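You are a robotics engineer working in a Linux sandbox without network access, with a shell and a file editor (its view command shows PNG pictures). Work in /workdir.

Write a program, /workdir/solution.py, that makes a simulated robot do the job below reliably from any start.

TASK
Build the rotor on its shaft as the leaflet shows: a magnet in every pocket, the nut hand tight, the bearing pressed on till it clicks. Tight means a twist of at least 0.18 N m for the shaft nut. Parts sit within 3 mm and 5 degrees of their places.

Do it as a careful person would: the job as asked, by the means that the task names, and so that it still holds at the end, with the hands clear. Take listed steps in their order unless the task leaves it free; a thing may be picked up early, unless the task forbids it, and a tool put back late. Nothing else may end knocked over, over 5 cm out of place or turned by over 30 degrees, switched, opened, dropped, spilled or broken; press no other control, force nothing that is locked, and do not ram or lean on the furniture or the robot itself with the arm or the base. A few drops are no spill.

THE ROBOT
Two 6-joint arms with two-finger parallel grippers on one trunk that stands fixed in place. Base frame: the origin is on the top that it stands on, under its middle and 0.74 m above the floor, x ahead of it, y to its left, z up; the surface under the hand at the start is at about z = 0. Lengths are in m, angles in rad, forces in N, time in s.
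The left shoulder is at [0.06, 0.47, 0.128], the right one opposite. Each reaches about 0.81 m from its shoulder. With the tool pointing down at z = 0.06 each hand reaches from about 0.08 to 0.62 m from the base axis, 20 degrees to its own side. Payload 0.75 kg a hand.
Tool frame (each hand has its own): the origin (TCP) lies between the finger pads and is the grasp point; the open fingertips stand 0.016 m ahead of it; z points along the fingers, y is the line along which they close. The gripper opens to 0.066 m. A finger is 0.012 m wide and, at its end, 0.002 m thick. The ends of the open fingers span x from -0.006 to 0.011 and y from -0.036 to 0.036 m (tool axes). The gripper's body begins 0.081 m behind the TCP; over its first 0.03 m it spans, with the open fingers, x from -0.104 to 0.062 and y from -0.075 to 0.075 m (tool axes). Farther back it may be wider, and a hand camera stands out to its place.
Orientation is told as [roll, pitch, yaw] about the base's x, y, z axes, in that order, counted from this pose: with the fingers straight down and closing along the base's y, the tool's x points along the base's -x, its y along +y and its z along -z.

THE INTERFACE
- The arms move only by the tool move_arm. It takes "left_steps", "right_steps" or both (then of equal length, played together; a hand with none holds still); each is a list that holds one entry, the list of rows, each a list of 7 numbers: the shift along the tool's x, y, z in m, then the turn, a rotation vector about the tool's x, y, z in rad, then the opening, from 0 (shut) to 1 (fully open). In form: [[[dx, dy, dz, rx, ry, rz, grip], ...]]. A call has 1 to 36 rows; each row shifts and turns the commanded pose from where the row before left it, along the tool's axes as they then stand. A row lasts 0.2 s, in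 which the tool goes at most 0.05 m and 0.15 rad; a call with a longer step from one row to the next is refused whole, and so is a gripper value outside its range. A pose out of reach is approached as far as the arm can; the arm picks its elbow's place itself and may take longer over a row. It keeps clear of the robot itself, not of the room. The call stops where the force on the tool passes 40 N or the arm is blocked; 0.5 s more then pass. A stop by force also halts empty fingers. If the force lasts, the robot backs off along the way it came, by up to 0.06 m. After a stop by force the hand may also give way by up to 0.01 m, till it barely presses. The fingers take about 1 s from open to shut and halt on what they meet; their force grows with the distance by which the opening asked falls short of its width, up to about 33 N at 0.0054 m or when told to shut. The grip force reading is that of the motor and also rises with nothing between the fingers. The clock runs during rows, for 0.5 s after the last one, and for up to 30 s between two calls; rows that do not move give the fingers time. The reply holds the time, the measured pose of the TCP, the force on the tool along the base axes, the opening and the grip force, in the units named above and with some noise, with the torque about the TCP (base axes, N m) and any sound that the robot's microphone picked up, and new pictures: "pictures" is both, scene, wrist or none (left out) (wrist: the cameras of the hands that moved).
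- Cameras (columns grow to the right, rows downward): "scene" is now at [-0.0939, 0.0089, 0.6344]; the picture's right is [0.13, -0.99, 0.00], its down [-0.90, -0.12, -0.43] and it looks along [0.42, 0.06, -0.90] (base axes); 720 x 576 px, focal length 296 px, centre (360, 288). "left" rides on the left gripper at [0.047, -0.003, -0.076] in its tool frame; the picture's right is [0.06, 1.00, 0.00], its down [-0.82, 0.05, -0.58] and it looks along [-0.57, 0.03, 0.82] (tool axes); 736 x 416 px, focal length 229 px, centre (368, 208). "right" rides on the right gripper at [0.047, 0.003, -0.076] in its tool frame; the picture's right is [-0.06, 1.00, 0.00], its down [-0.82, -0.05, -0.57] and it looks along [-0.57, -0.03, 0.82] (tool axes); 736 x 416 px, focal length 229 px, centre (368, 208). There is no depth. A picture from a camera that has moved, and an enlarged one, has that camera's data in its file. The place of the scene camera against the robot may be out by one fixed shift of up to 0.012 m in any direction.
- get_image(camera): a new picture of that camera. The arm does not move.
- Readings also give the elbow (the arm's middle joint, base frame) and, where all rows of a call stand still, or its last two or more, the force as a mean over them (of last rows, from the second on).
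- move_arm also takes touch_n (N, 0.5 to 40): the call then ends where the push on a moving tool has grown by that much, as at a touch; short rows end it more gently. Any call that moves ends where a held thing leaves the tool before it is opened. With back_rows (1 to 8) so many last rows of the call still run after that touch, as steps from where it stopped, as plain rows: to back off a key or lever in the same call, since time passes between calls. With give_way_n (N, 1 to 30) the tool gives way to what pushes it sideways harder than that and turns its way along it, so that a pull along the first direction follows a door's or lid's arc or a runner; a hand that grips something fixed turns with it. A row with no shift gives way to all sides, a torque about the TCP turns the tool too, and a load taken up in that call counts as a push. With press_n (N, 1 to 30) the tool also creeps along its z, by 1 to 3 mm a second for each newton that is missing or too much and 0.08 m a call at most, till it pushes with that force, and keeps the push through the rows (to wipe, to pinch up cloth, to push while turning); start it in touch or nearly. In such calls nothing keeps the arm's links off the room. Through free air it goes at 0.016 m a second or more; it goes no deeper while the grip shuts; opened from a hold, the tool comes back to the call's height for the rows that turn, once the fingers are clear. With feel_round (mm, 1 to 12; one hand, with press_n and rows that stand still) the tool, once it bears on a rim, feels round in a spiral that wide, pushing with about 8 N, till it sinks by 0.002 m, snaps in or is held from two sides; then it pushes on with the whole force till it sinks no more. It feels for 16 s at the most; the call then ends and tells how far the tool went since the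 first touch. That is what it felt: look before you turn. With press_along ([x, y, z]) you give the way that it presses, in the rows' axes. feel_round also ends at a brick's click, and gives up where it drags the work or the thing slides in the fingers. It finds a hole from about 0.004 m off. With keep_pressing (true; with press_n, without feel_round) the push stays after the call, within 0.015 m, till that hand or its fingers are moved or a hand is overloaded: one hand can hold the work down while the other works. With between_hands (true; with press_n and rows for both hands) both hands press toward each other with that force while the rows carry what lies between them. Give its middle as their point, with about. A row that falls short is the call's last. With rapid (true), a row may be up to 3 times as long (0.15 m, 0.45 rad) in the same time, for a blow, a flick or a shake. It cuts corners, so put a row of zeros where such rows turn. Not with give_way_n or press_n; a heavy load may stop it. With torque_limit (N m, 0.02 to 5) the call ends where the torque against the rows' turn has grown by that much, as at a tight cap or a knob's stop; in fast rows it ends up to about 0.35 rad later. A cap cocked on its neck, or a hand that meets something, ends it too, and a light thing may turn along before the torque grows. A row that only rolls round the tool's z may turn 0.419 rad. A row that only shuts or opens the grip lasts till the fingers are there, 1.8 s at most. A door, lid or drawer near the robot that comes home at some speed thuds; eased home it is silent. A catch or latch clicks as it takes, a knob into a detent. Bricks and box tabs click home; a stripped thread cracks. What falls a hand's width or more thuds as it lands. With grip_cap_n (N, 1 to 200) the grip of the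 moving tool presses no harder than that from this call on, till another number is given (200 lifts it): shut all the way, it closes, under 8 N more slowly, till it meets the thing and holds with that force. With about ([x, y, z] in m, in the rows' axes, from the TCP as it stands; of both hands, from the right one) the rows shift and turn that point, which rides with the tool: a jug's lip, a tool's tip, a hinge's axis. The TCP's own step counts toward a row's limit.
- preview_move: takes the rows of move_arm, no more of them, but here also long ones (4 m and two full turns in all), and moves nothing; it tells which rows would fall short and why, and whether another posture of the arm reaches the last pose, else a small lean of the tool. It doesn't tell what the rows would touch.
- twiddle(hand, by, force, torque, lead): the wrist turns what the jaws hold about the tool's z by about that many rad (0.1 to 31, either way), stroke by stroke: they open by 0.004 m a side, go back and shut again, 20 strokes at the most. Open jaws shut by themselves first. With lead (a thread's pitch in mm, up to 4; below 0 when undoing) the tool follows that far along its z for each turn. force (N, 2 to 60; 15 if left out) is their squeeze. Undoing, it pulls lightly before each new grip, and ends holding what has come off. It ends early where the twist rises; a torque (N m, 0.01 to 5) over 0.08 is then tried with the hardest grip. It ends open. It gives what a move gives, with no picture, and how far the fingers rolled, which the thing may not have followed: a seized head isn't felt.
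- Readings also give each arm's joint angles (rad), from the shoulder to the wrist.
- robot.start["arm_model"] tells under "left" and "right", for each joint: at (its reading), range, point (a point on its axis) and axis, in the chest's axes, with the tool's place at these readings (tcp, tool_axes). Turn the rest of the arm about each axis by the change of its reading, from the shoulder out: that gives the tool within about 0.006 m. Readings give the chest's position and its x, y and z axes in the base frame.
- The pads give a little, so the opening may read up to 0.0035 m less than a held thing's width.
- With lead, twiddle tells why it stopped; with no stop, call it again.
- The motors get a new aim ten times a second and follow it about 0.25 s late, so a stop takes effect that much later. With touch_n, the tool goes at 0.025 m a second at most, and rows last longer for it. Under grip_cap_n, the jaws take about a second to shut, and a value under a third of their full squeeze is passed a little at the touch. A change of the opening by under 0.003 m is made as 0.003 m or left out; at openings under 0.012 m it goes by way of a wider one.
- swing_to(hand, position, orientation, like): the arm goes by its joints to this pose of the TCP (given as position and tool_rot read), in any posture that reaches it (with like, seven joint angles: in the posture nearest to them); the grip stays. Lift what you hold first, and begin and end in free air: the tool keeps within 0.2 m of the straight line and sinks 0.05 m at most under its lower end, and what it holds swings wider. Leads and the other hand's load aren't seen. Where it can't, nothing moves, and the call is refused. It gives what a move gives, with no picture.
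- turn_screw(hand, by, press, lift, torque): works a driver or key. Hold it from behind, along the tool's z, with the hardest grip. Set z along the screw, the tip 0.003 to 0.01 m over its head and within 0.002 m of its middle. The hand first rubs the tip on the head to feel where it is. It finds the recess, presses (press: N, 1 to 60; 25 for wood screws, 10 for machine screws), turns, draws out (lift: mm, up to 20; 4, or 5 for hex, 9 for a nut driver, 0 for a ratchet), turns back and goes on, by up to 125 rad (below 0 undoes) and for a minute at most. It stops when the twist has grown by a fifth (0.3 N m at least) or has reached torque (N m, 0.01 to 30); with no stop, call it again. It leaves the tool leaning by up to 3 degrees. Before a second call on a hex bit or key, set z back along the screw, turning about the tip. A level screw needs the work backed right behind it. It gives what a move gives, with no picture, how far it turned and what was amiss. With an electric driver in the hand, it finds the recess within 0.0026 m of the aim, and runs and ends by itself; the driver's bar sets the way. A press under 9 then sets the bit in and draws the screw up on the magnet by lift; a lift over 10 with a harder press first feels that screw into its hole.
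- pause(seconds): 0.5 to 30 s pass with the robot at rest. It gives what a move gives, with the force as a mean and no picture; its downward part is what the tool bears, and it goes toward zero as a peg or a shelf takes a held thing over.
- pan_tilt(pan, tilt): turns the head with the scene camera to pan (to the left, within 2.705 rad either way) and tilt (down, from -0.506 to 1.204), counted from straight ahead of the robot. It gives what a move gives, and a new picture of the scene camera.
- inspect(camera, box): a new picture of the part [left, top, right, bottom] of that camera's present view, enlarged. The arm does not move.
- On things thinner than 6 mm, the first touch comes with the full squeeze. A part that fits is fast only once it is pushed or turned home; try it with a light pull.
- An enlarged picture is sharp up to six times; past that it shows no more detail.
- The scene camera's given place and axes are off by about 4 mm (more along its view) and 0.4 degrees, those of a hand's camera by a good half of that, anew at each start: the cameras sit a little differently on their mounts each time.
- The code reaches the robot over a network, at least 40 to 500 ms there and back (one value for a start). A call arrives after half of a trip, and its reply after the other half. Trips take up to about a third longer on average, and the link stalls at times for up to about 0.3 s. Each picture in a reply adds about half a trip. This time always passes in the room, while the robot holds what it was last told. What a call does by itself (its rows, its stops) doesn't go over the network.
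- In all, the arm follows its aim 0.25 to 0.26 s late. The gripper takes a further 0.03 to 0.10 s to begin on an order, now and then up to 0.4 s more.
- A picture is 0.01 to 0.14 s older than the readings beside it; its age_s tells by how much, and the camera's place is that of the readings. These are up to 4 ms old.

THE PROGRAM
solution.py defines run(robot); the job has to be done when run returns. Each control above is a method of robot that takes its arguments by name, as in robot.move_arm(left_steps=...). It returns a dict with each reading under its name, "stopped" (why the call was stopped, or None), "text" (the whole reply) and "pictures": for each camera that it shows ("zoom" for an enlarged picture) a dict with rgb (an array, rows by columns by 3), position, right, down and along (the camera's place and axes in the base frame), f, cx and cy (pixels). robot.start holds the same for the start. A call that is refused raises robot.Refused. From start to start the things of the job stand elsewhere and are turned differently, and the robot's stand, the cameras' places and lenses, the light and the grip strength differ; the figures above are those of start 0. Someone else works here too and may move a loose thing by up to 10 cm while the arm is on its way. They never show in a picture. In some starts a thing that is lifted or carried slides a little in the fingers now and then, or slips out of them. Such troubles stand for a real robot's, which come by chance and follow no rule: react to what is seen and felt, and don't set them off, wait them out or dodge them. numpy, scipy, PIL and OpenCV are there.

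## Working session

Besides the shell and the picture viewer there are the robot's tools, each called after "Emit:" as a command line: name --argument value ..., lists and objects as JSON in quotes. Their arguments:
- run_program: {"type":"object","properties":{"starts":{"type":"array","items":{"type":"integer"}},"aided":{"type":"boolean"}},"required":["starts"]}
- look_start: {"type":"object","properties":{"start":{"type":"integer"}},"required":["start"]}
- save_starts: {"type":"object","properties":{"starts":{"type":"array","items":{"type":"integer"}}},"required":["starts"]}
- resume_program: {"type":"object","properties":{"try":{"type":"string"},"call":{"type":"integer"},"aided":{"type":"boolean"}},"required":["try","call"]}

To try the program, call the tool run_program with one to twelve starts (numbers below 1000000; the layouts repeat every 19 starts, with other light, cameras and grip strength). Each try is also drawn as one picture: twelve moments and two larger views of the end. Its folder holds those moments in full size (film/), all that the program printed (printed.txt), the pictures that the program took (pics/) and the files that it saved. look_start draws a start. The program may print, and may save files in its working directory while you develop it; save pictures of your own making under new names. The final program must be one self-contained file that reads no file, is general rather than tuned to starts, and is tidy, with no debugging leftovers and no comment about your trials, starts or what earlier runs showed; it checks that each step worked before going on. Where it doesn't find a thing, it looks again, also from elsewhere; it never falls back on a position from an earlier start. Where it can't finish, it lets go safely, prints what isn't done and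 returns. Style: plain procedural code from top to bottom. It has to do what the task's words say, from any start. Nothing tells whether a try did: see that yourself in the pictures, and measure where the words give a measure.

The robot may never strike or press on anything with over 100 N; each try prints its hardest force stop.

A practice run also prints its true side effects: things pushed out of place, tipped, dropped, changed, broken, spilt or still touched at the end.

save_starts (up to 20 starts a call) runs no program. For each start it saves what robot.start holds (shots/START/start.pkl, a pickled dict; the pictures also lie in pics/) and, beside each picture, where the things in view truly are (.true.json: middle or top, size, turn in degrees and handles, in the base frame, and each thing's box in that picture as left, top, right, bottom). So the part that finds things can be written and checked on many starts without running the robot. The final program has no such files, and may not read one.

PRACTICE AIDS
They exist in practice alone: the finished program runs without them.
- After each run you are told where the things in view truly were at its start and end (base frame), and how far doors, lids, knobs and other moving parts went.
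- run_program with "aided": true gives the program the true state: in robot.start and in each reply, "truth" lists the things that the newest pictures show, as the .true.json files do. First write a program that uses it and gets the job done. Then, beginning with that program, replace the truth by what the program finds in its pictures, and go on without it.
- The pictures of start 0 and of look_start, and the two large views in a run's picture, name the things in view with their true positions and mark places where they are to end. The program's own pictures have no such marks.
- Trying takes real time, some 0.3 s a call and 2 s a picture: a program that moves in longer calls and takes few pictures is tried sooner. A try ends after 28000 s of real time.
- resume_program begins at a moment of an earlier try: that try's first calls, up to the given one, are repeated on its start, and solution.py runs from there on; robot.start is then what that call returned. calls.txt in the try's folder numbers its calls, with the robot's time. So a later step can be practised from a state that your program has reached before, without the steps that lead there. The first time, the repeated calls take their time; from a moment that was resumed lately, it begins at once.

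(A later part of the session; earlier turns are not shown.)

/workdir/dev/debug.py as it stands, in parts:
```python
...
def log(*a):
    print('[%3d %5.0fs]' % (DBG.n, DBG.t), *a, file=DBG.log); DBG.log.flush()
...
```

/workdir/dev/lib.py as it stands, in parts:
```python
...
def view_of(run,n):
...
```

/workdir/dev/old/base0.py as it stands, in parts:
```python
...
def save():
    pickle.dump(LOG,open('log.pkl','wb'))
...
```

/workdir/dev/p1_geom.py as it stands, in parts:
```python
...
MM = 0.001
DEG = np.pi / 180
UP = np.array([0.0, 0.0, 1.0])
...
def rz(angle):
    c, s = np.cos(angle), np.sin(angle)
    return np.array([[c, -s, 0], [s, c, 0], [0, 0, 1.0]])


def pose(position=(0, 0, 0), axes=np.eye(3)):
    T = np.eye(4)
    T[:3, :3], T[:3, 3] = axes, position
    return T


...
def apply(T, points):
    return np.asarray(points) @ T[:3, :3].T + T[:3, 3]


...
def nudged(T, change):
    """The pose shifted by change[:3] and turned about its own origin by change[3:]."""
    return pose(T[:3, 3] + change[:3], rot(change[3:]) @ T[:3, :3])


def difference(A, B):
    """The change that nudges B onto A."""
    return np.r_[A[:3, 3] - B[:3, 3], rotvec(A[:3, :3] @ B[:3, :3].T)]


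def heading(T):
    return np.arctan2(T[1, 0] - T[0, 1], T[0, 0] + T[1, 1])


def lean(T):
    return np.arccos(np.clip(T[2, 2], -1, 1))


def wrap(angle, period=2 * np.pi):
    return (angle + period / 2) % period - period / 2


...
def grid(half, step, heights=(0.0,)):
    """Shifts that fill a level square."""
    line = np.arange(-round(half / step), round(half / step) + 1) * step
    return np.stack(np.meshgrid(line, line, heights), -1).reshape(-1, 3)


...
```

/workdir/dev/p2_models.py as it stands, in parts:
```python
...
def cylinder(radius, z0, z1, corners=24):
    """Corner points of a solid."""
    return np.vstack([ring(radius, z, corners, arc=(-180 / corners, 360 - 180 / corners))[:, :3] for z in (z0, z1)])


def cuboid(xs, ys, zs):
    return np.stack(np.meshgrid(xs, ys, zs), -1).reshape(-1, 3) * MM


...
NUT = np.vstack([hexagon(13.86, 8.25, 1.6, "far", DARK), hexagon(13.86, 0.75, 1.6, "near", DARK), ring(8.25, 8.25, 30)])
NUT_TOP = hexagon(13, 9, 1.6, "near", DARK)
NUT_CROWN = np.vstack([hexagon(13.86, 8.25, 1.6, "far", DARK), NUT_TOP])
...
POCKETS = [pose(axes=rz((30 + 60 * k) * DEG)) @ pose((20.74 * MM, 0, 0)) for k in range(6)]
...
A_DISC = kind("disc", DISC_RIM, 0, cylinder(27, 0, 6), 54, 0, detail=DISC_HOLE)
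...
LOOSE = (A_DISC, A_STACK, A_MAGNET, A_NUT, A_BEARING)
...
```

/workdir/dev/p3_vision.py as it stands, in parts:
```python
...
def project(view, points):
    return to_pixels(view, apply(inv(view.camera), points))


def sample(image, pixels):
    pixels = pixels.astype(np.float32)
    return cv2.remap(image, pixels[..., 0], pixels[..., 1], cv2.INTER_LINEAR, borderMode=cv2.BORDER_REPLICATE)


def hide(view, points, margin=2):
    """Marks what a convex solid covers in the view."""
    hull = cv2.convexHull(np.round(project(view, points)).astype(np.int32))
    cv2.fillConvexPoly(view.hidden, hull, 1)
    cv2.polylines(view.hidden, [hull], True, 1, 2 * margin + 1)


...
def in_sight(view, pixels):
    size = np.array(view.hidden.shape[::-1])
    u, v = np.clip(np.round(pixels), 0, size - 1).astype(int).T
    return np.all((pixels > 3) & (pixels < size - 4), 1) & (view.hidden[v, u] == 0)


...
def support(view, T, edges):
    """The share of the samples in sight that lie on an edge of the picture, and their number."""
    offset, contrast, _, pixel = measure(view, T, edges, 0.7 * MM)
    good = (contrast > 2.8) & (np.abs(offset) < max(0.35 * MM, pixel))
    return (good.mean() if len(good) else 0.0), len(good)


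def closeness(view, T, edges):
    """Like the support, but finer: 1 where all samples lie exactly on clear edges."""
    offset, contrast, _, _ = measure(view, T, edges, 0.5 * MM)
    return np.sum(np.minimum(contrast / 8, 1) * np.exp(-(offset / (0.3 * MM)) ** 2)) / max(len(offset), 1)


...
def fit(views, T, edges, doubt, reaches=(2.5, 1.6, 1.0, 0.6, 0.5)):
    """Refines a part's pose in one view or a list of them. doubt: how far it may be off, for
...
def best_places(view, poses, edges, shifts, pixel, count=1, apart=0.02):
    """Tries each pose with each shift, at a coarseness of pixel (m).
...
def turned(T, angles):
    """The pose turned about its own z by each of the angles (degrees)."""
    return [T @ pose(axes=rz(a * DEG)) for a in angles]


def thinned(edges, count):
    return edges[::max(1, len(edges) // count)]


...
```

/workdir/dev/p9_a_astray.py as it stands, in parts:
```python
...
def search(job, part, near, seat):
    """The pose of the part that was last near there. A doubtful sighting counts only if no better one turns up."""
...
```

View /workdir/tmp/m.png

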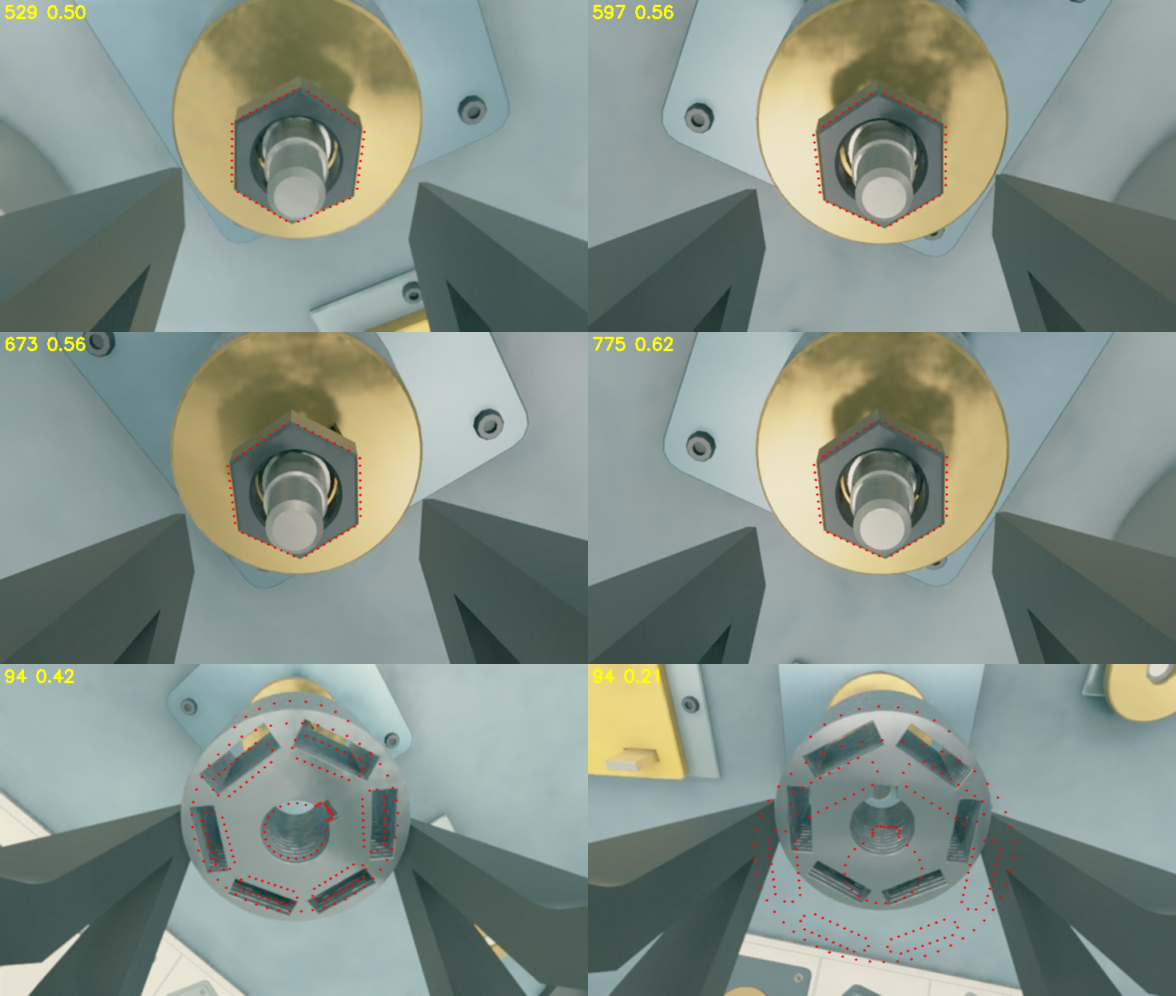

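```bash
cd /workdir; cat > tmp/t20.py <<'E'
exec(open('/workdir/dev/lib.py').read())
import re
PARTS={p.name:p for p in LOOSE}
def nums(s): return np.array([float(x) for x in s.split()])
rows=[]
for run in sorted(glob.glob('runs/028_*')+glob.glob('runs/030_*')):
    L=open(run+'/log.txt').read(); run=run[5:]
    stand=nums(re.search(r'\] stand \[([^\]]*)\]',L).group(1))
    for m in re.finditer(r'\[ *(\d+) +\d+s\] on shaft nut (\S+) (\S+) \[([^\]]*)\] TRUE \[([^\]]*)\] (\S+)',L):
        rows.append((run,int(m.group(1)),pose((stand[0]*MM,stand[1]*MM,0),rz(stand[3]*DEG)),nums(m.group(4)),nums(m.group(5))[2]-4.5,float(m.group(6)),float(m.group(3))))
print(len(rows))
def new(view,stand,low,high,edges,lat,step):
    poses = turned(stand, np.arange(0, 60, 4)); fits=[]
    for z in np.arange(low, high + 0.001, step):
        T = best_places(view, poses, thinned(edges, 110), grid(0.002, 0.001, [z]), 0.0006)[0]
        fits.append(fit(view, T, edges, (lat, lat, 1.5, 0.3, 0.3, 5), (1.2, 0.8, 0.5, 0.4)))
    return max(fits, key=lambda T: closeness(view, T, edges))
k=int(sys.argv[1])
for name,edges,lat,step in [('crown',NUT_CROWN,1,0.002),('all',np.vstack([NUT,NUT_TOP]),1,0.002),('hex',np.vstack([NUT[:-30],NUT_TOP]),1,0.002),('crown+bore',np.vstack([NUT_CROWN,NUT[-30:]]),1,0.002)][k::2]:
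    out=[]; t0=time.time()
    for run,n,stand,old,z,yaw,sup in rows[::2]+[r for r in rows if r[6]<0.63]:
        view=view_of(run,n)[0]
        hide(view, apply(stand, cylinder(6.3, 108, 122)), 3)
        T=new(view,stand,z*MM-0.004,z*MM+0.008,edges,lat,step)
        out.append((T[2,3]/MM-z,old[2]-z,wrap(heading(T)/DEG-yaw,60),support(view,T,NUT_CROWN)[0],*(T[:2,3]-stand[:2,3])/MM))
    o=np.array(out); print(name,'%.1fs'%((time.time()-t0)/len(o)),'mean',o.mean(0),'sd',o.std(0),'min',o.min(0),'max',o.max(0))
E
(python3 tmp/t20.py 0 & python3 tmp/t20.py 1; wait)
```

```text
148
crown 0.2s mean [-1.02 -0.16  0.05  0.83 -0.02  0.01] sd [0.8  1.61 0.31 0.11 0.65 0.85] min [-3.36 -3.1  -0.54  0.62 -1.74 -1.45] max [1.32 3.7  0.86 1.   1.11 1.55]
hex 0.3s mean [-1.01 -0.16  0.06  0.81 -0.05 -0.02] sd [0.8  1.61 0.34 0.13 0.71 0.78] min [-3.24 -3.1  -0.58  0.45 -1.73 -1.63] max [1.31 3.7  0.99 1.   1.61 1.8 ]
148
all 0.6s mean [-0.91 -0.16  0.07  0.78  0.01 -0.09] sd [0.93 1.61 0.32 0.15 0.7  0.81] min [-3.35 -3.1  -0.55  0.39 -1.75 -2.02] max [2.65 3.7  0.95 1.   1.7  2.25]
crown+bore 0.6s mean [-0.93 -0.16  0.07  0.82 -0.   -0.14] sd [0.93 1.61 0.33 0.12 0.66 0.74] min [-3.11 -3.1  -0.55  0.49 -1.74 -2.02] max [2.62 3.7  1.01 1.   1.04 1.43]
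```

```bash
cd /workdir; cat > tmp/t21.py <<'E'
exec(open('/workdir/dev/lib.py').read())
import re
PARTS={p.name:p for p in LOOSE}
def nums(s): return np.array([float(x) for x in s.split()])
for run in sorted(glob.glob('runs/028_*')+glob.glob('runs/030_*')):
    L=open(run+'/log.txt').read(); run=run[5:]; prev=None
    for m in re.finditer(r'\[ *(\d+) +\d+s\] held (\w+) (\S+) (\S+) \[([^\]]*)\] in hand \[([^\]]*)\] at \[([^\]]*)\] TRUE \[([^\]]*)\] (\S+)( tilt \d+)?',L):
        n=int(m.group(1)); d=nums(m.group(5)); at=nums(m.group(7))
        if at[2]>50 and (float(m.group(3))<0.6 or np.abs(d).max()>2.5 or m.group(10) and 1<int(m.group(10)[5:])<179): print(run,n,m.group(2),m.group(3),d,'at',at,'T',m.group(8),m.group(9),m.group(10))
E
python3 tmp/t21.py
```

```text
028_start0 417 nut 0.91 [-0.4 -0.1  2.7  0.3 -0.2  0.2] at [243.8  -3.5 136.2 179.2   0.3] T 251   1 142 -1.0 None
028_start1 315 magnet 0.76 [-0.   0.   0.3 -0.   0.3  0. ] at [237.6  29.1  90.8  89.7   0.8] T 248  21 107 0.0  tilt 2
028_start16 94 stack 0.12 [-0.3  0.  -2.8  0.   0.1 -0.7] at [ 160.   -11.2  142.6 -179.3    0.4] T 148   1 140 -91.0  tilt 1
028_start16 179 magnet 0.76 [-0.5  0.   2.9  0.1  0.4  0.1] at [165.  -32.   97.4  89.9   0.6] T 154 -19 113 0.0 None
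028_start2 117 disc 0.53 [-0.3  0.   0.2 -0.1 -0.1  0. ] at [ 147.8   93.6  137.6 -179.6    0.5] T 150 101 142 -89.0  tilt 1
028_start2 207 stack 0.40 [-0.5  0.2  1.5 -0.5  0.4  2.7] at [148.3  94.8 135.3 177.6   0.2] T 151 103 150 -93.0  tilt 1
028_start2 806 bearing 0.91 [-0.  -0.   2.8  0.2  0.   0. ] at [ 146.1   91.7  136.9 -130.1    0.1] T 148  98 143 -160.0  tilt 1
030_start10 350 disc 0.57 [-0.3  0.   0.1 -0.1  0.1  0.3] at [162.  -42.7 131.  179.9   1.4] T 151 -50 135 -89.0  tilt 1
030_start16 50 disc 0.31 [-0.6  0.4 -1.2  0.3 -0.  -0.9] at [ 160.5  -12.2  138.9 -179.5    0.5] T 147  -1 140 -89.0  tilt 1
030_start16 143 magnet 0.82 [-0.1 -0.   2.6 -0.   0.1 -0. ] at [142.3 -22.   97.5  30.4   0.4] T 132 -10 113 -60.0 None
030_start16 360 magnet 0.76 [-0.2 -0.1 12.7  0.   0.3 -2. ] at [158.6  10.1  86.4 -87.7   0.4] T 149  21 105 -180.0  tilt 4
030_start16 369 magnet 0.88 [-0.3  0.1  0.6 -0.1  0.2  1.6] at [160.2   9.3 100.4 -91.3   0.4] T 150  20 119 178.0  tilt 2
030_start16 409 magnet 0.77 [-0.5  0.1  5.   0.1  0.5  0. ] at [144.2   1.2  97.3 -29.8   0.3] T 134  13 113 -120.0 None
030_start3 46 disc 0.58 [-0.3  0.   0.2 -0.  -0.1 -2.9] at [ 205.     0.9  138.7 -177.4    0.2] T 199  -1 143 -87.0 None
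030_start7 94 stack 0.22 [-0.   0.1 15.1 -0.2  0.  -1.7] at [ 199.3   58.7  125.1 -178.4    0.3] T 197  47 151 -91.0  tilt 1
030_start7 412 nut 0.90 [-0.3 -0.   1.1  0.   1.   0.1] at [ 200.8   58.1  143.5 -120.1    1.2] T 202  50 148 60.0  tilt 2
030_start9 49 disc 0.69 [ 0.4 -0.2  3.6  0.1  0.2 -2. ] at [ 153.6  -51.5  130.8 -178.2    0.5] T 149 -50 135 -86.0 None
```

```bash
cd /workdir; cat > tmp/t21.py <<'E'
exec(open('/workdir/dev/lib.py').read())
import re
PARTS={p.name:p for p in LOOSE}
def nums(s): return np.array([float(x) for x in s.split()])
ims=[]
for run in sorted(glob.glob('runs/028_*')+glob.glob('runs/030_*')):
    L=open(run+'/log.txt').read(); run=run[5:]; prev=None
    stand=nums(re.search(r'\] stand \[([^\]]*)\]',L).group(1))
    for m in re.finditer(r'\[ *(\d+) +\d+s\] held (\w+) (\S+) (\S+) \[([^\]]*)\] in hand \[([^\]]*)\] at \[([^\]]*)\] TRUE \[([^\]]*)\] (\S+)( tilt \d+)?',L):
        n=int(m.group(1)); d=nums(m.group(5)); at=nums(m.group(7))
        if at[2]>50 and (float(m.group(3))<0.62 or np.abs(d).max()>2.5 or m.group(10) and 1<int(m.group(10)[5:])<179):
            part=PARTS[m.group(2)]; view,meta=view_of(run,n); view.camera=meta['arm']['mount']; view.hidden[:]=0; tool=meta['arm']['tool']
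            T0=meta['items'][0][1]; held=nudged(T0,-d*U)
            edges=np.vstack([part.outline,part.detail]); t0=time.time()
            res=[]
            for z in np.arange(-3, max(10,(part.height-part.tips)/MM), 2)*MM:
                T=best_places(view, turned(held,range(-9,10,3) if part.period or part is A_DISC else [0]), thinned(edges,110), np.outer(np.arange(-5,6)*MM,(1,0,0))+(0,0,z), 0.0006)[0]
                T=fit(view,T,edges,(1,0.5,1.5,1,3,3),(1.5,1,0.6,0.5,0.4))
                res.append((closeness(view,T,edges),T))
            s,T=max(res,key=lambda e:e[0])
            print(run[4:],n,part.name,'old',m.group(3),d[[0,2,4,5]],'new %.2f'%s,(difference(T,held)/U)[[0,2,4,5]].round(1),'z %.0f h %.0f l %.1f'%(apply(tool@T,part.height/2*UP)[2]/MM,heading(tool@T)/DEG-90,lean(tool@T)/DEG),'T',m.group(8).split()[2],m.group(9),m.group(10) or '')
E
python3 tmp/t21.py
```

```text
start0 417 nut old 0.91 [-0.4  2.7 -0.2  0.2] new 0.92 [-0.5  2.9 -0.5  0.3] z 140 h 89 l 0.7 T 142 -1.0 
start1 315 magnet old 0.76 [-0.   0.3  0.3  0. ] new 0.76 [1.2 0.3 2.5 0. ] z 107 h -0 l 1.5 T 107 0.0  tilt 2
start16 94 stack old 0.12 [-0.3 -2.8  0.1 -0.7] new 0.89 [ 0.7 16.8 -0.3  0.6] z 139 h 89 l 0.8 T 140 -91.0  tilt 1
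start16 179 magnet old 0.76 [-0.5  2.9  0.4  0.1] new 0.80 [-2.5  5.3 -1.   0.2] z 111 h -0 l 0.8 T 113 0.0 
start2 117 disc old 0.53 [-0.3  0.2 -0.1  0. ] new 0.54 [-0.4  0.2 -0.4 -0.1] z 141 h -270 l 0.5 T 142 -89.0  tilt 1
start2 207 stack old 0.40 [-0.5  1.5  0.4  2.7] new 0.86 [-3.2  4.  -1.1  3.1] z 149 h 87 l 1.4 T 150 -93.0  tilt 1
start2 806 bearing old 0.91 [-0.   2.8  0.   0. ] new 0.92 [-0.1  3.  -0.3  0. ] z 142 h -220 l 0.4 T 143 -160.0  tilt 1
start10 350 disc old 0.57 [-0.3  0.1  0.1  0.3] new 0.57 [-0.4  0.2  0.1  0.7] z 134 h 90 l 1.4 T 135 -89.0  tilt 1
start16 50 disc old 0.31 [-0.6 -1.2 -0.  -0.9] new 0.69 [-2.8  1.2  0.4 -1.9] z 139 h -269 l 0.3 T 140 -89.0  tilt 1
start16 143 magnet old 0.82 [-0.1  2.6  0.1 -0. ] new 0.84 [-1.1  5.1  0.6  0.3] z 111 h -60 l 0.9 T 113 -60.0 
start16 360 magnet old 0.76 [-0.2 12.7  0.3 -2. ] new 0.87 [-2.3 15.6 -0.9 -1.9] z 99 h -178 l 1.1 T 105 -180.0  tilt 4
start16 369 magnet old 0.88 [-0.3  0.6  0.2  1.6] new 0.89 [-1.2  1.5 -0.6  1.7] z 115 h -181 l 0.6 T 119 178.0  tilt 2
start16 409 magnet old 0.77 [-0.5  5.   0.5  0. ] new 0.85 [-1.5  7.4  1.   0.1] z 111 h -120 l 0.8 T 113 -120.0 
start3 46 disc old 0.58 [-0.3  0.2 -0.1 -2.9] new 0.59 [-0.4  0.4 -0.7 -3.6] z 142 h -267 l 0.8 T 143 -87.0 
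start7 94 stack old 0.22 [-0.  15.1  0.  -1.7] new 0.87 [ 3.5  6.2 -1.4  0.8] z 150 h 89 l 1.6 T 151 -91.0  tilt 1
start7 412 nut old 0.90 [-0.3  1.1  1.   0.1] new 0.91 [-0.2  1.   1.7  0.1] z 148 h -210 l 1.9 T 148 60.0  tilt 2
start9 49 disc old 0.69 [ 0.4  3.6  0.2 -2. ] new 0.71 [ 0.5  3.6  0.  -2.9] z 134 h -267 l 0.3 T 135 -86.0 
```

```bash
cd /workdir; cat > tmp/t22.py <<'E'
import re,glob,sys,numpy as np
def nums(s): return np.array([float(x) for x in s.split()])
def w(a): return (a+180)%360-180
for run in sorted(sum((glob.glob('/workdir/runs/%s_*'%r) for r in sys.argv[1:]),[])):
    L=open(run+'/log.txt').read()
    stand=nums(re.search(r'\] stand \[([^\]]*)\]',L).group(1)); out='%s st %.1f'%(run[-7:],w(stand[3]-180))
    for sec in re.split(r'=====',L)[1:]:
        if not re.match(r' (first|stack|second)',sec): continue
        h=re.findall(r'held \w+ \S+ \S+ \[[^\]]*\] in hand \[[^\]]*\] at \[([^\]]*)\] TRUE \[[^\]]*\] (\S+)',sec); o=re.findall(r'on shaft \w+ \S+ \S+ \[([^\]]*)\] TRUE \[[^\]]*\] (\S+)',sec)
        j=re.findall(r'lower \S+ z \S+ \[([^\]]*)\]',sec)
        if h and o: out+=' | est-true %4.1f last %4.1f w%d -> %2.0f'%(w(nums(h[-1][0])[3]-90-180-float(h[-1][1])),nums(j[-1])[5],sec.count('wiggled'),float(o[-1][1])+90)
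    print(out)
E
python3 tmp/t22.py 028 030
```

```text
_start0 st -0.3 | est-true  0.3 last  0.3 w0 -> -1 | est-true -0.4 last  0.1 w0 ->  0 | est-true  2.2 last  0.2 w1 -> -2
_start1 st -0.3 | est-true  0.2 last  0.3 w4 ->  1 | est-true -0.5 last  0.1 w1 ->  0 | est-true  0.0 last  0.1 w0 ->  0
start12 st -0.2 | est-true  0.0 last -0.0 w0 ->  0 | est-true -0.2 last -0.2 w0 ->  0 | est-true -1.2 last  0.1 w0 ->  1
start16 st 0.3 | est-true -0.6 last  0.0 w0 ->  1 | est-true  1.7 last  0.2 w4 -> -1 | est-true  1.8 last  0.2 w0 -> -1
_start2 st 0.0 | est-true -0.6 last  0.3 w0 ->  1 | est-true  0.6 last -0.0 w0 -> -1 | est-true  0.1 last  0.5 w0 ->  1
_start4 st 0.5 | est-true -0.2 last  0.0 w0 ->  1 | est-true  0.4 last  0.1 w0 ->  0 | est-true  0.2 last -0.1 w0 ->  1
start10 st 0.0 | est-true  0.9 last -0.0 w4 -> -1 | est-true -0.5 last -0.1 w0 ->  0 | est-true -1.1 last  0.0 w1 ->  1
start11 st 0.3 | est-true  0.9 last -0.1 w2 -> -1 | est-true  0.6 last  0.2 w0 ->  0 | est-true -0.6 last  0.5 w2 ->  1
start14 st -0.2 | est-true  0.5 last -0.1 w4 ->  0 | est-true -0.4 last -0.1 w4 ->  0 | est-true -0.9 last -0.1 w3 ->  1
start15 st 0.1 | est-true -0.3 last -0.1 w1 ->  0 | est-true -0.1 last -0.0 w0 ->  0 | est-true -1.0 last  0.1 w1 ->  1
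start16 st 0.3 | est-true -0.5 last  0.4 w2 ->  1 | est-true  0.2 last -0.1 w0 ->  0 | est-true  2.1 last  0.1 w0 -> -2
start17 st 0.1 | est-true  0.0 last  0.1 w1 ->  1 | est-true  0.4 last  0.0 w1 ->  0 | est-true  0.4 last  0.0 w0 ->  0
start18 st 0.0 | est-true -0.1 last -0.1 w0 ->  0 | est-true -0.3 last  0.2 w0 ->  0 | est-true  1.1 last -0.0 w2 -> -1
_start3 st -0.1 | est-true -0.4 last  0.0 w0 ->  1 | est-true -0.5 last  0.0 w0 ->  0 | est-true  1.5 last  0.0 w0 -> -2
_start5 st -0.2 | est-true  0.1 last  0.0 w0 ->  0 | est-true -0.2 last -0.0 w0 ->  0 | est-true -1.4 last -0.2 w1 ->  1
_start7 st -0.1 | est-true  0.3 last -0.1 w0 ->  0 | est-true  2.6 last  0.3 w4 ->  0 | est-true  0.1 last  0.0 w1 ->  1
_start8 st 0.0 | est-true  0.2 last  0.0 w4 ->  0 | est-true  0.2 last -0.1 w2 ->  0 | est-true  1.5 last -0.1 w4 -> -1
_start9 st 0.0 | est-true -2.2 last  0.0 w4 ->  2 | est-true -0.2 last  0.0 w2 ->  0
```

```bash
cd /workdir; cat > tmp/t23.py <<'E'
exec(open('/workdir/dev/lib.py').read())
import re
def nums(s): return np.array([float(x) for x in s.split()])
F=[];E=[];ims=[]
for run in sorted(glob.glob('runs/028_*')+glob.glob('runs/030_*')):
    L=open(run+'/log.txt').read(); run=run[5:]
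    for sec in L.split('===== magnet ')[1:]:
        k=int(sec[0])-1; m=re.findall(r'\[ *(\d+) +\d+s\] stack \S+ \[([^\]]*)\].*\n.*\] pocket',sec)
        if not m: continue
        n=int(m[-1][0]); v=nums(m[-1][1]); view,meta=view_of(run,n); stack=meta['items'][0][1]
        # the pocket at hand, and its empty neighbour
        for j in range(6):
            pocket=stack@POCKETS[j]
            if j!=k and not (j==k+1): continue
            inside, around = (sample(view.image, project(view, apply(pocket, cuboid(xs, np.arange(-6, 7), [32])))[None])[0] for xs in ((-1.5, 0, 1.5), (-4.2, 4)))
            px=project(view,apply(pocket,cuboid((-2,2),(-8,8),[32])))
            if not in_sight(view,px).all(): continue
            g=inside.mean(1)
            (F if j==k else E).append((np.median(inside)/np.median(around),np.ptp(np.percentile(g,[10,90]))/np.median(g),run,n,j))
for name,X in (('filled',F),('empty',E)):
    a=np.array([x[:2] for x in X]); print(name,len(X),'ratio',np.percentile(a[:,0],[0,2,10,50,90,98,100]),'spread',np.percentile(a[:,1],[0,2,10,50,90,98,100]))
print(sorted(F)[:3]); print(sorted(E)[-4:])
E
python3 tmp/t23.py; python3 dev/show.py 030_start7 263 -c 1 -s 0.9 -r -o tmp/a.png;  python3 dev/show.py 030_start15 325 -c 1 -s 0.9 -r -o tmp/b.png; python3 -c "
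from PIL import Image; b=Image.open('/workdir/tmp/a.png'); d=Image.open('/workdir/tmp/b.png'); c=Image.new('RGB',(2*b.width,b.height)); c.paste(b,(0,0)); c.paste(d,(b.width,0)); c.save('/workdir/tmp/m.png')"
```

```text
filled 106 ratio [0.88 0.95 1.   1.12 1.34 1.4  1.44] spread [0.02 0.03 0.03 0.08 0.22 0.46 0.65]
empty 36 ratio [0.21 0.22 0.26 0.35 0.47 0.52 0.55] spread [0.19 0.2  0.24 0.49 0.91 1.1  1.11]
[(np.float32(0.8790098), np.float64(0.09231935027037383), '030_start7', 263, 3), (np.float32(0.9219763), np.float64(0.10540974699209318), '030_start15', 325, 4), (np.float32(0.9475551), np.float64(0.32058880774490417), '028_start12', 261, 3)]
[(np.float32(0.4762634), np.float64(0.7244774456427016), '028_start4', 159, 1), (np.float32(0.5061386), np.float64(0.25077530555638294), '030_start7', 300, 5), (np.float32(0.51005507), np.float64(0.5509315993361674), '030_start15', 179, 1), (np.float32(0.551947), np.float64(0.48995052461806193), '030_start17', 169, 1)]
```

View /workdir/tmp/m.png

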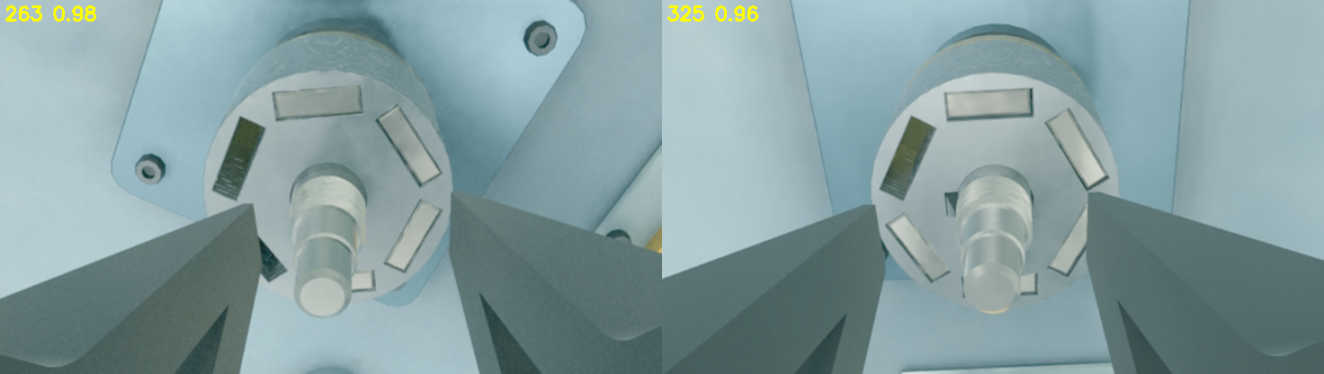

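```bash
cd /workdir/dev; ls; wc -l p*.py; cat build.sh; cat p1_geom.py p2_models.py
```

```text
build.sh
dbg.py
debug.py
exp.sh
lg.sh
lib.py
old
p1_geom.py
p2_models.py
p3_vision.py
p4_arm.py
p5_look.py
p6_plan.py
p7_handle.py
p8_mount.py
p9_a_astray.py
p9_z_run.py
rl.sh
show.py
sub.py
sum.sh
  106 p1_geom.py
  166 p2_models.py
  205 p3_vision.py
  256 p4_arm.py
  152 p5_look.py
  172 p6_plan.py
  138 p7_handle.py
  250 p8_mount.py
  184 p9_a_astray.py
  116 p9_z_run.py
 1745 total
#!/bin/bash
# usage: build.sh            debug build
#        build.sh clean      final build
#        build.sh RUN CALL   debug build that resumes from a checkpoint
cd /workdir
if [ "$1" = clean ]; then cat dev/p[1-9]_*.py | grep -v '  #D$' > solution.py
else
  cat dev/p[1-9]_*.py dev/debug.py > solution.py
  [ -n "$1" ] && echo "RESUME = '/workdir/runs/$1/ck_$2.pkl'" >> solution.py
fi
python3 -m py_compile solution.py
"""Builds the rotor: disc, stack, six magnets, disc, nut, bearing."""
from contextlib import suppress
from itertools import permutations, product
from types import SimpleNamespace

import cv2
import numpy as np
from scipy.optimize import least_squares
from scipy.spatial import ConvexHull
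from scipy.spatial.transform import Rotation


class Trouble(Exception):
    """Something that keeps the job from being finished."""


class Slipped(Exception):
    """The part has left the fingers."""


# ---------------------------------------------------------------- geometry
# A pose is a 4 x 4 matrix. A part's frame has its origin in the middle of its underside.

MM = 0.001
DEG = np.pi / 180
UP = np.array([0.0, 0.0, 1.0])
FINGERS_DOWN = np.diag([-1.0, 1.0, -1.0])
FULL_GAP = 0.066
TIPS = 0.0163  # from the TCP on to the fingertips
WRIST = 0.2  # from the TCP back to the wrist
STRETCH = 0.6  # the farthest that the wrist goes from the shoulder
CRUISE = 0.175  # the TCP's height on the way, clear of the shaft with any part in the hand


def rot(vector):
    return Rotation.from_rotvec(vector).as_matrix()


def rotvec(matrix):
    return Rotation.from_matrix(matrix[:3, :3]).as_rotvec()


def rz(angle):
    c, s = np.cos(angle), np.sin(angle)
    return np.array([[c, -s, 0], [s, c, 0], [0, 0, 1.0]])


def pose(position=(0, 0, 0), axes=np.eye(3)):
    T = np.eye(4)
    T[:3, :3], T[:3, 3] = axes, position
    return T


def inv(T):
    return pose(-T[:3, :3].T @ T[:3, 3], T[:3, :3].T)


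def apply(T, points):
    return np.asarray(points) @ T[:3, :3].T + T[:3, 3]


def shifted(T, shift):
    return pose(T[:3, 3] + shift, T[:3, :3])


def nudged(T, change):
    """The pose shifted by change[:3] and turned about its own origin by change[3:]."""
    return pose(T[:3, 3] + change[:3], rot(change[3:]) @ T[:3, :3])


def difference(A, B):
    """The change that nudges B onto A."""
    return np.r_[A[:3, 3] - B[:3, 3], rotvec(A[:3, :3] @ B[:3, :3].T)]


def heading(T):
    return np.arctan2(T[1, 0] - T[0, 1], T[0, 0] + T[1, 1])


def lean(T):
    return np.arccos(np.clip(T[2, 2], -1, 1))


def wrap(angle, period=2 * np.pi):
    return (angle + period / 2) % period - period / 2


def norm(vectors):
    return np.linalg.norm(vectors, axis=-1)


def unit(vectors):
    return vectors / np.maximum(norm(vectors), 1e-12)[..., None]


def grid(half, step, heights=(0.0,)):
    """Shifts that fill a level square."""
    line = np.arange(-round(half / step), round(half / step) + 1) * step
    return np.stack(np.meshgrid(line, line, heights), -1).reshape(-1, 3)


# The part of the table that is searched, in square cells.
CELL = 0.16
CELLS = np.array([(x, y, 0) for x in np.arange(-0.04, 0.5, CELL) for y in np.arange(-0.4, 0.41, CELL)])


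# ---------------------------------------------------------------- outlines of the parts (sizes in mm)
# An outline has a row for each sample of an edge: its point, its tangent, the side from which it
# is seen, and the colour that grows outward across it (zero where any contrast will do).

ANY = np.zeros(3)
DARK = np.array([0.58, 0.58, 0.58])
YELLOW = np.array([-0.6, -0.2, 0.8])
RED = np.array([-0.8, 0.6, 0.2])


def level_edge(points, tangents, z, seen, colour):
    count = len(points)
    tangents = np.c_[tangents, np.zeros(count)]
    outward = np.cross(tangents, UP)
    side = {"top": np.tile(UP, (count, 1)), "near": outward, "far": -outward}[seen]
    return np.c_[points * MM, np.full(count, z * MM), tangents, side, np.tile(colour, (count, 1))]


def ring(radius, z, count, seen="top", colour=ANY, at=(0, 0), arc=(0, 360)):
    a = (arc[0] + (np.arange(count) + 0.5) / count * (arc[1] - arc[0])) * DEG
    return level_edge(radius * np.c_[np.cos(a), np.sin(a)] + at, np.c_[-np.sin(a), np.cos(a)], z, seen, colour)


def chain(corners, z, step, seen="top", colour=ANY):
    """Straight level edges from corner to corner, counterclockwise."""
    edges = []
    for a, b in zip(np.array(corners[:-1], float), np.array(corners[1:], float)):
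        along = np.linspace(0, 1, max(2, round(norm(b - a) / step)) + 2)[1:-1, None]
        edges.append(level_edge(a + along * (b - a), np.tile(unit(b - a), (len(along), 1)), z, seen, colour))
    return np.vstack(edges)


def rectangle(hx, hy, z, step, seen="top", colour=ANY, at=(0, 0)):
    return chain(np.array([(hx, -hy), (hx, hy), (-hx, hy), (-hx, -hy), (hx, -hy)]) + at, z, step, seen, colour)


def hexagon(radius, z, step, seen="top", colour=ANY):
    a = np.arange(7) * 60 * DEG
    return chain(radius * np.c_[np.cos(a), np.sin(a)], z, step, seen, colour)


def segment(a, b, count, side, colour=ANY):
    a, b = np.array(a) * MM, np.array(b) * MM
    along = np.linspace(0, 1, count + 2)[1:-1, None]
    return np.c_[a + along * (b - a), np.tile(np.r_[unit(b - a), side, colour], (count, 1))]


def placed(T, edges):
    R = T[:3, :3]
    return np.c_[apply(T, edges[:, :3]), edges[:, 3:6] @ R.T, edges[:, 6:9] @ R.T, edges[:, 9:]]


def repeated(edges, count):
    return np.vstack([placed(pose(axes=rz(2 * np.pi * k / count)), edges) for k in range(count)])


def box_edges(half, step):
    """The edges of a standing box, each of them once for either of its faces."""
    edges, axes = [], np.diag(half)
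    for (face, across, along), side, end in product(permutations(axes), (1, -1), (1, -1)):
        middle = side * face + end * across + axes[2]
        edges.append(segment(middle - along, middle + along, round(2 * norm(along) / step), side * unit(face)))
    return np.vstack(edges)


def cylinder(radius, z0, z1, corners=24):
    """Corner points of a solid."""
    return np.vstack([ring(radius, z, corners, arc=(-180 / corners, 360 - 180 / corners))[:, :3] for z in (z0, z1)])


def cuboid(xs, ys, zs):
    return np.stack(np.meshgrid(xs, ys, zs), -1).reshape(-1, 3) * MM


# The key and all keyways point along their part's x.
STAND_BASE = np.vstack([
    rectangle(54.4, 54.4, 11.7, 9, "far"), rectangle(55, 55, 0, 9, "near"),
    repeated(np.vstack([ring(4.35, 15.2, 14, "far", DARK, (43, 43)), ring(4.35, 12, 14, "near", DARK, (43, 43))]), 4),
    ring(23.9, 12, 36, "near", DARK), ring(23.9, 23.6, 36, "far", DARK)])
STAND_TIP = np.vstack([ring(5.02, 120.5, 24), ring(3.9, 122.1, 16, "near"), ring(6.04, 109.3, 20, "near")])
STAND = np.vstack([STAND_BASE, ring(13, 43.2, 24), STAND_TIP])
STAND_SOLIDS = [(23.5, 12, 24), (17, 26, 33), (13, 34, 43), (9, 44, 98), (6.5, 99, 109), (5.5, 110, 122)]

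TRAY = np.vstack([rectangle(42, 72, 13, 9, "far", YELLOW), rectangle(42, 72, 3, 9, "near", YELLOW)])
TRAY_SLOTS = [pose((x * MM, y * MM, 4 * MM)) for y in (50, 0, -50) for x in (-28, 28)]

DISC_RIM = np.vstack([ring(27, 5.4, 60, "far", YELLOW), ring(27, 0.6, 60, "near", YELLOW)])
DISC_NOTCH = [(8, -2.9), (10.95, -2.9), (10.95, 2.9), (8, 2.9)]
DISC_HOLE = np.vstack([edges for z, seen in ((5.45, "near"), (0.26, "far"))
                       for edges in (chain(DISC_NOTCH, z, 0.5, seen, -YELLOW), ring(8.33, z, 30, seen, -YELLOW, arc=(25, 335)))])
DISC_KEYWAY = np.vstack([DISC_HOLE[DISC_HOLE[:, 0] > 8 * MM], chain([(8.3, -2.95), (11.3, -2.95), (11.3, 2.95), (8.3, 2.95)], 5.6, 0.7)])

STACK_POCKETS = placed(pose(axes=rz(30 * DEG)), repeated(rectangle(2.73, 8.76, 32, 2.2, "top", DARK, (20.74, 0)), 6))
STACK_KEYWAY = chain([(8, -2.62), (10.75, -2.62), (10.75, 2.62), (8, 2.62)], 32, 0.9, "top", DARK)
STACK = np.vstack([ring(27, 32, 48), ring(27, 0, 36, "near"), STACK_POCKETS, ring(8.18, 32, 20, "top", DARK, arc=(25, 335))])

NUT = np.vstack([hexagon(13.86, 8.25, 1.6, "far", DARK), hexagon(13.86, 0.75, 1.6, "near", DARK), ring(8.25, 8.25, 30)])
NUT_TOP = hexagon(13, 9, 1.6, "near", DARK)
NUT_CROWN = np.vstack([hexagon(13.86, 8.25, 1.6, "far", DARK), NUT_TOP])

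BEARING = np.vstack([ring(16, 9.2, 36, "far"), ring(12.93, 10, 48, "top", RED), ring(9.17, 10, 36, "top", -RED)])

MAGNET_END = rectangle(2.5, 8.5, 31.5, 1)
MAGNET_HEAD = np.vstack([
    MAGNET_END, repeated(segment((2, -8, 32), (2, 8, 32), 14, (1, 0, 0)), 2),
    *(repeated(segment((2.1, y, 13), (2.1, y, 31.5), 10, (1, 0, 0)), 2) for y in (8.5, -8.5))])
MAGNET_BOX = box_edges((2.5, 8.5, 16), 1.2)
POCKETS = [pose(axes=rz((30 + 60 * k) * DEG)) @ pose((20.74 * MM, 0, 0)) for k in range(6)]


def finger_edges(gap):
    """The fingertips' outline as the hand's camera sees it, in the tool's frame."""
    edges = []
    for side in (1, -1):
        y = side * gap / 2 / MM
        corners = [(14.53, y + side * 14.6, -13.7), (8.48, y + side * 1.25, 16.3), (8.48, y, 16.3), (-1.42, y, 16.3), (-8.17, y, -23.7)]
        for k in (0, 2, 3):
            a, b = corners[k:k + 2][::side]
            edges.append(segment(a, b, 14, (0, 0, -1), DARK))
    return np.vstack(edges)


def finger_solids(gap):
    """Corner points of each finger, in the tool's frame."""
    sections = [((-1.7, 8.7), 2, 16.5), ((-8.5, 15), 15.5, -14), ((-20, 27), 27, -50), ((-24, 26), 27, -68)]
    return [np.vstack([cuboid(xs, side * (gap / 2 / MM + np.array([0, thick])), [z]) for xs, thick, z in sections])
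            for side in (1, -1)]


def kind(name, outline, period, solid, width=0, tips=0, pad=3.5, detail=np.zeros((0, 12))):
    """period: the turn after which the outline repeats (degrees, 0 if round). width: across the grip.
    tips: the fingertips' height over the underside. pad: the part's place along the tool's x.
    detail: more edges, for a close look."""
    return SimpleNamespace(name=name, outline=outline, period=period, solid=solid, radius=norm(solid[:, :2]).max(),
                           height=solid[:, 2].max(), width=width * MM, tips=tips * MM, pad=pad * MM, detail=detail)


A_STAND = kind("stand", STAND_BASE, 90, cuboid((-55, 55), (-55, 55), (0, 12)))
A_TRAY = kind("tray", TRAY, 180, cuboid((-42, 42), (-72, 72), (0, 13.5)))
A_DISC = kind("disc", DISC_RIM, 0, cylinder(27, 0, 6), 54, 0, detail=DISC_HOLE)
A_STACK = kind("stack", STACK, 60, cylinder(27, 0, 32), 54, 12, detail=STACK_KEYWAY)
A_MAGNET = kind("magnet", MAGNET_HEAD, 180, cuboid((-2.5, 2.5), (-8.5, 8.5), (0, 32)), 17, 14)
A_NUT = kind("nut", NUT, 60, cylinder(13.86, 0, 9, 6), 24, 1.5, pad=0, detail=NUT_TOP)
A_BEARING = kind("bearing", BEARING, 0, cylinder(16, 0, 10), 32, 1.5)
LOOSE = (A_DISC, A_STACK, A_MAGNET, A_NUT, A_BEARING)
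ANY_WAY = {  # outlines that hold however the part lies, and whatever it lies on
    "disc": np.vstack([DISC_RIM, DISC_HOLE[norm(DISC_HOLE[:, :2]) < 8.4 * MM]]) * np.repeat((1, 0), (9, 3)),
    "stack": np.vstack([ring(27, 32, 48), ring(27, 31.8, 48, "near"), ring(27, 0, 48, "near"), ring(8.18, 32, 20)]),
    "magnet": MAGNET_BOX,
    "nut": np.vstack([NUT, NUT_TOP]) * np.repeat((1, 0), (9, 3)),
    "bearing": np.vstack([BEARING, ring(16, 0.8, 36, "near")])}
KEYWAYS = {"disc": DISC_KEYWAY, "stack": STACK_KEYWAY}

# Heights over the table.
PEG = 14 * MM
COLLAR = 43.7 * MM
STACK_FOOT = COLLAR + A_DISC.height
STACK_TOP = STACK_FOOT + A_STACK.height
NUT_SEAT = STACK_TOP + A_DISC.height
THREAD_START = 97 * MM
BEARING_SEAT = 98.5 * MM
BEARING_CATCH = 100.3 * MM  # where the bearing rests before it is pressed
SHAFT_TIP = 122 * MM
PITCH = 1.5 * MM
```

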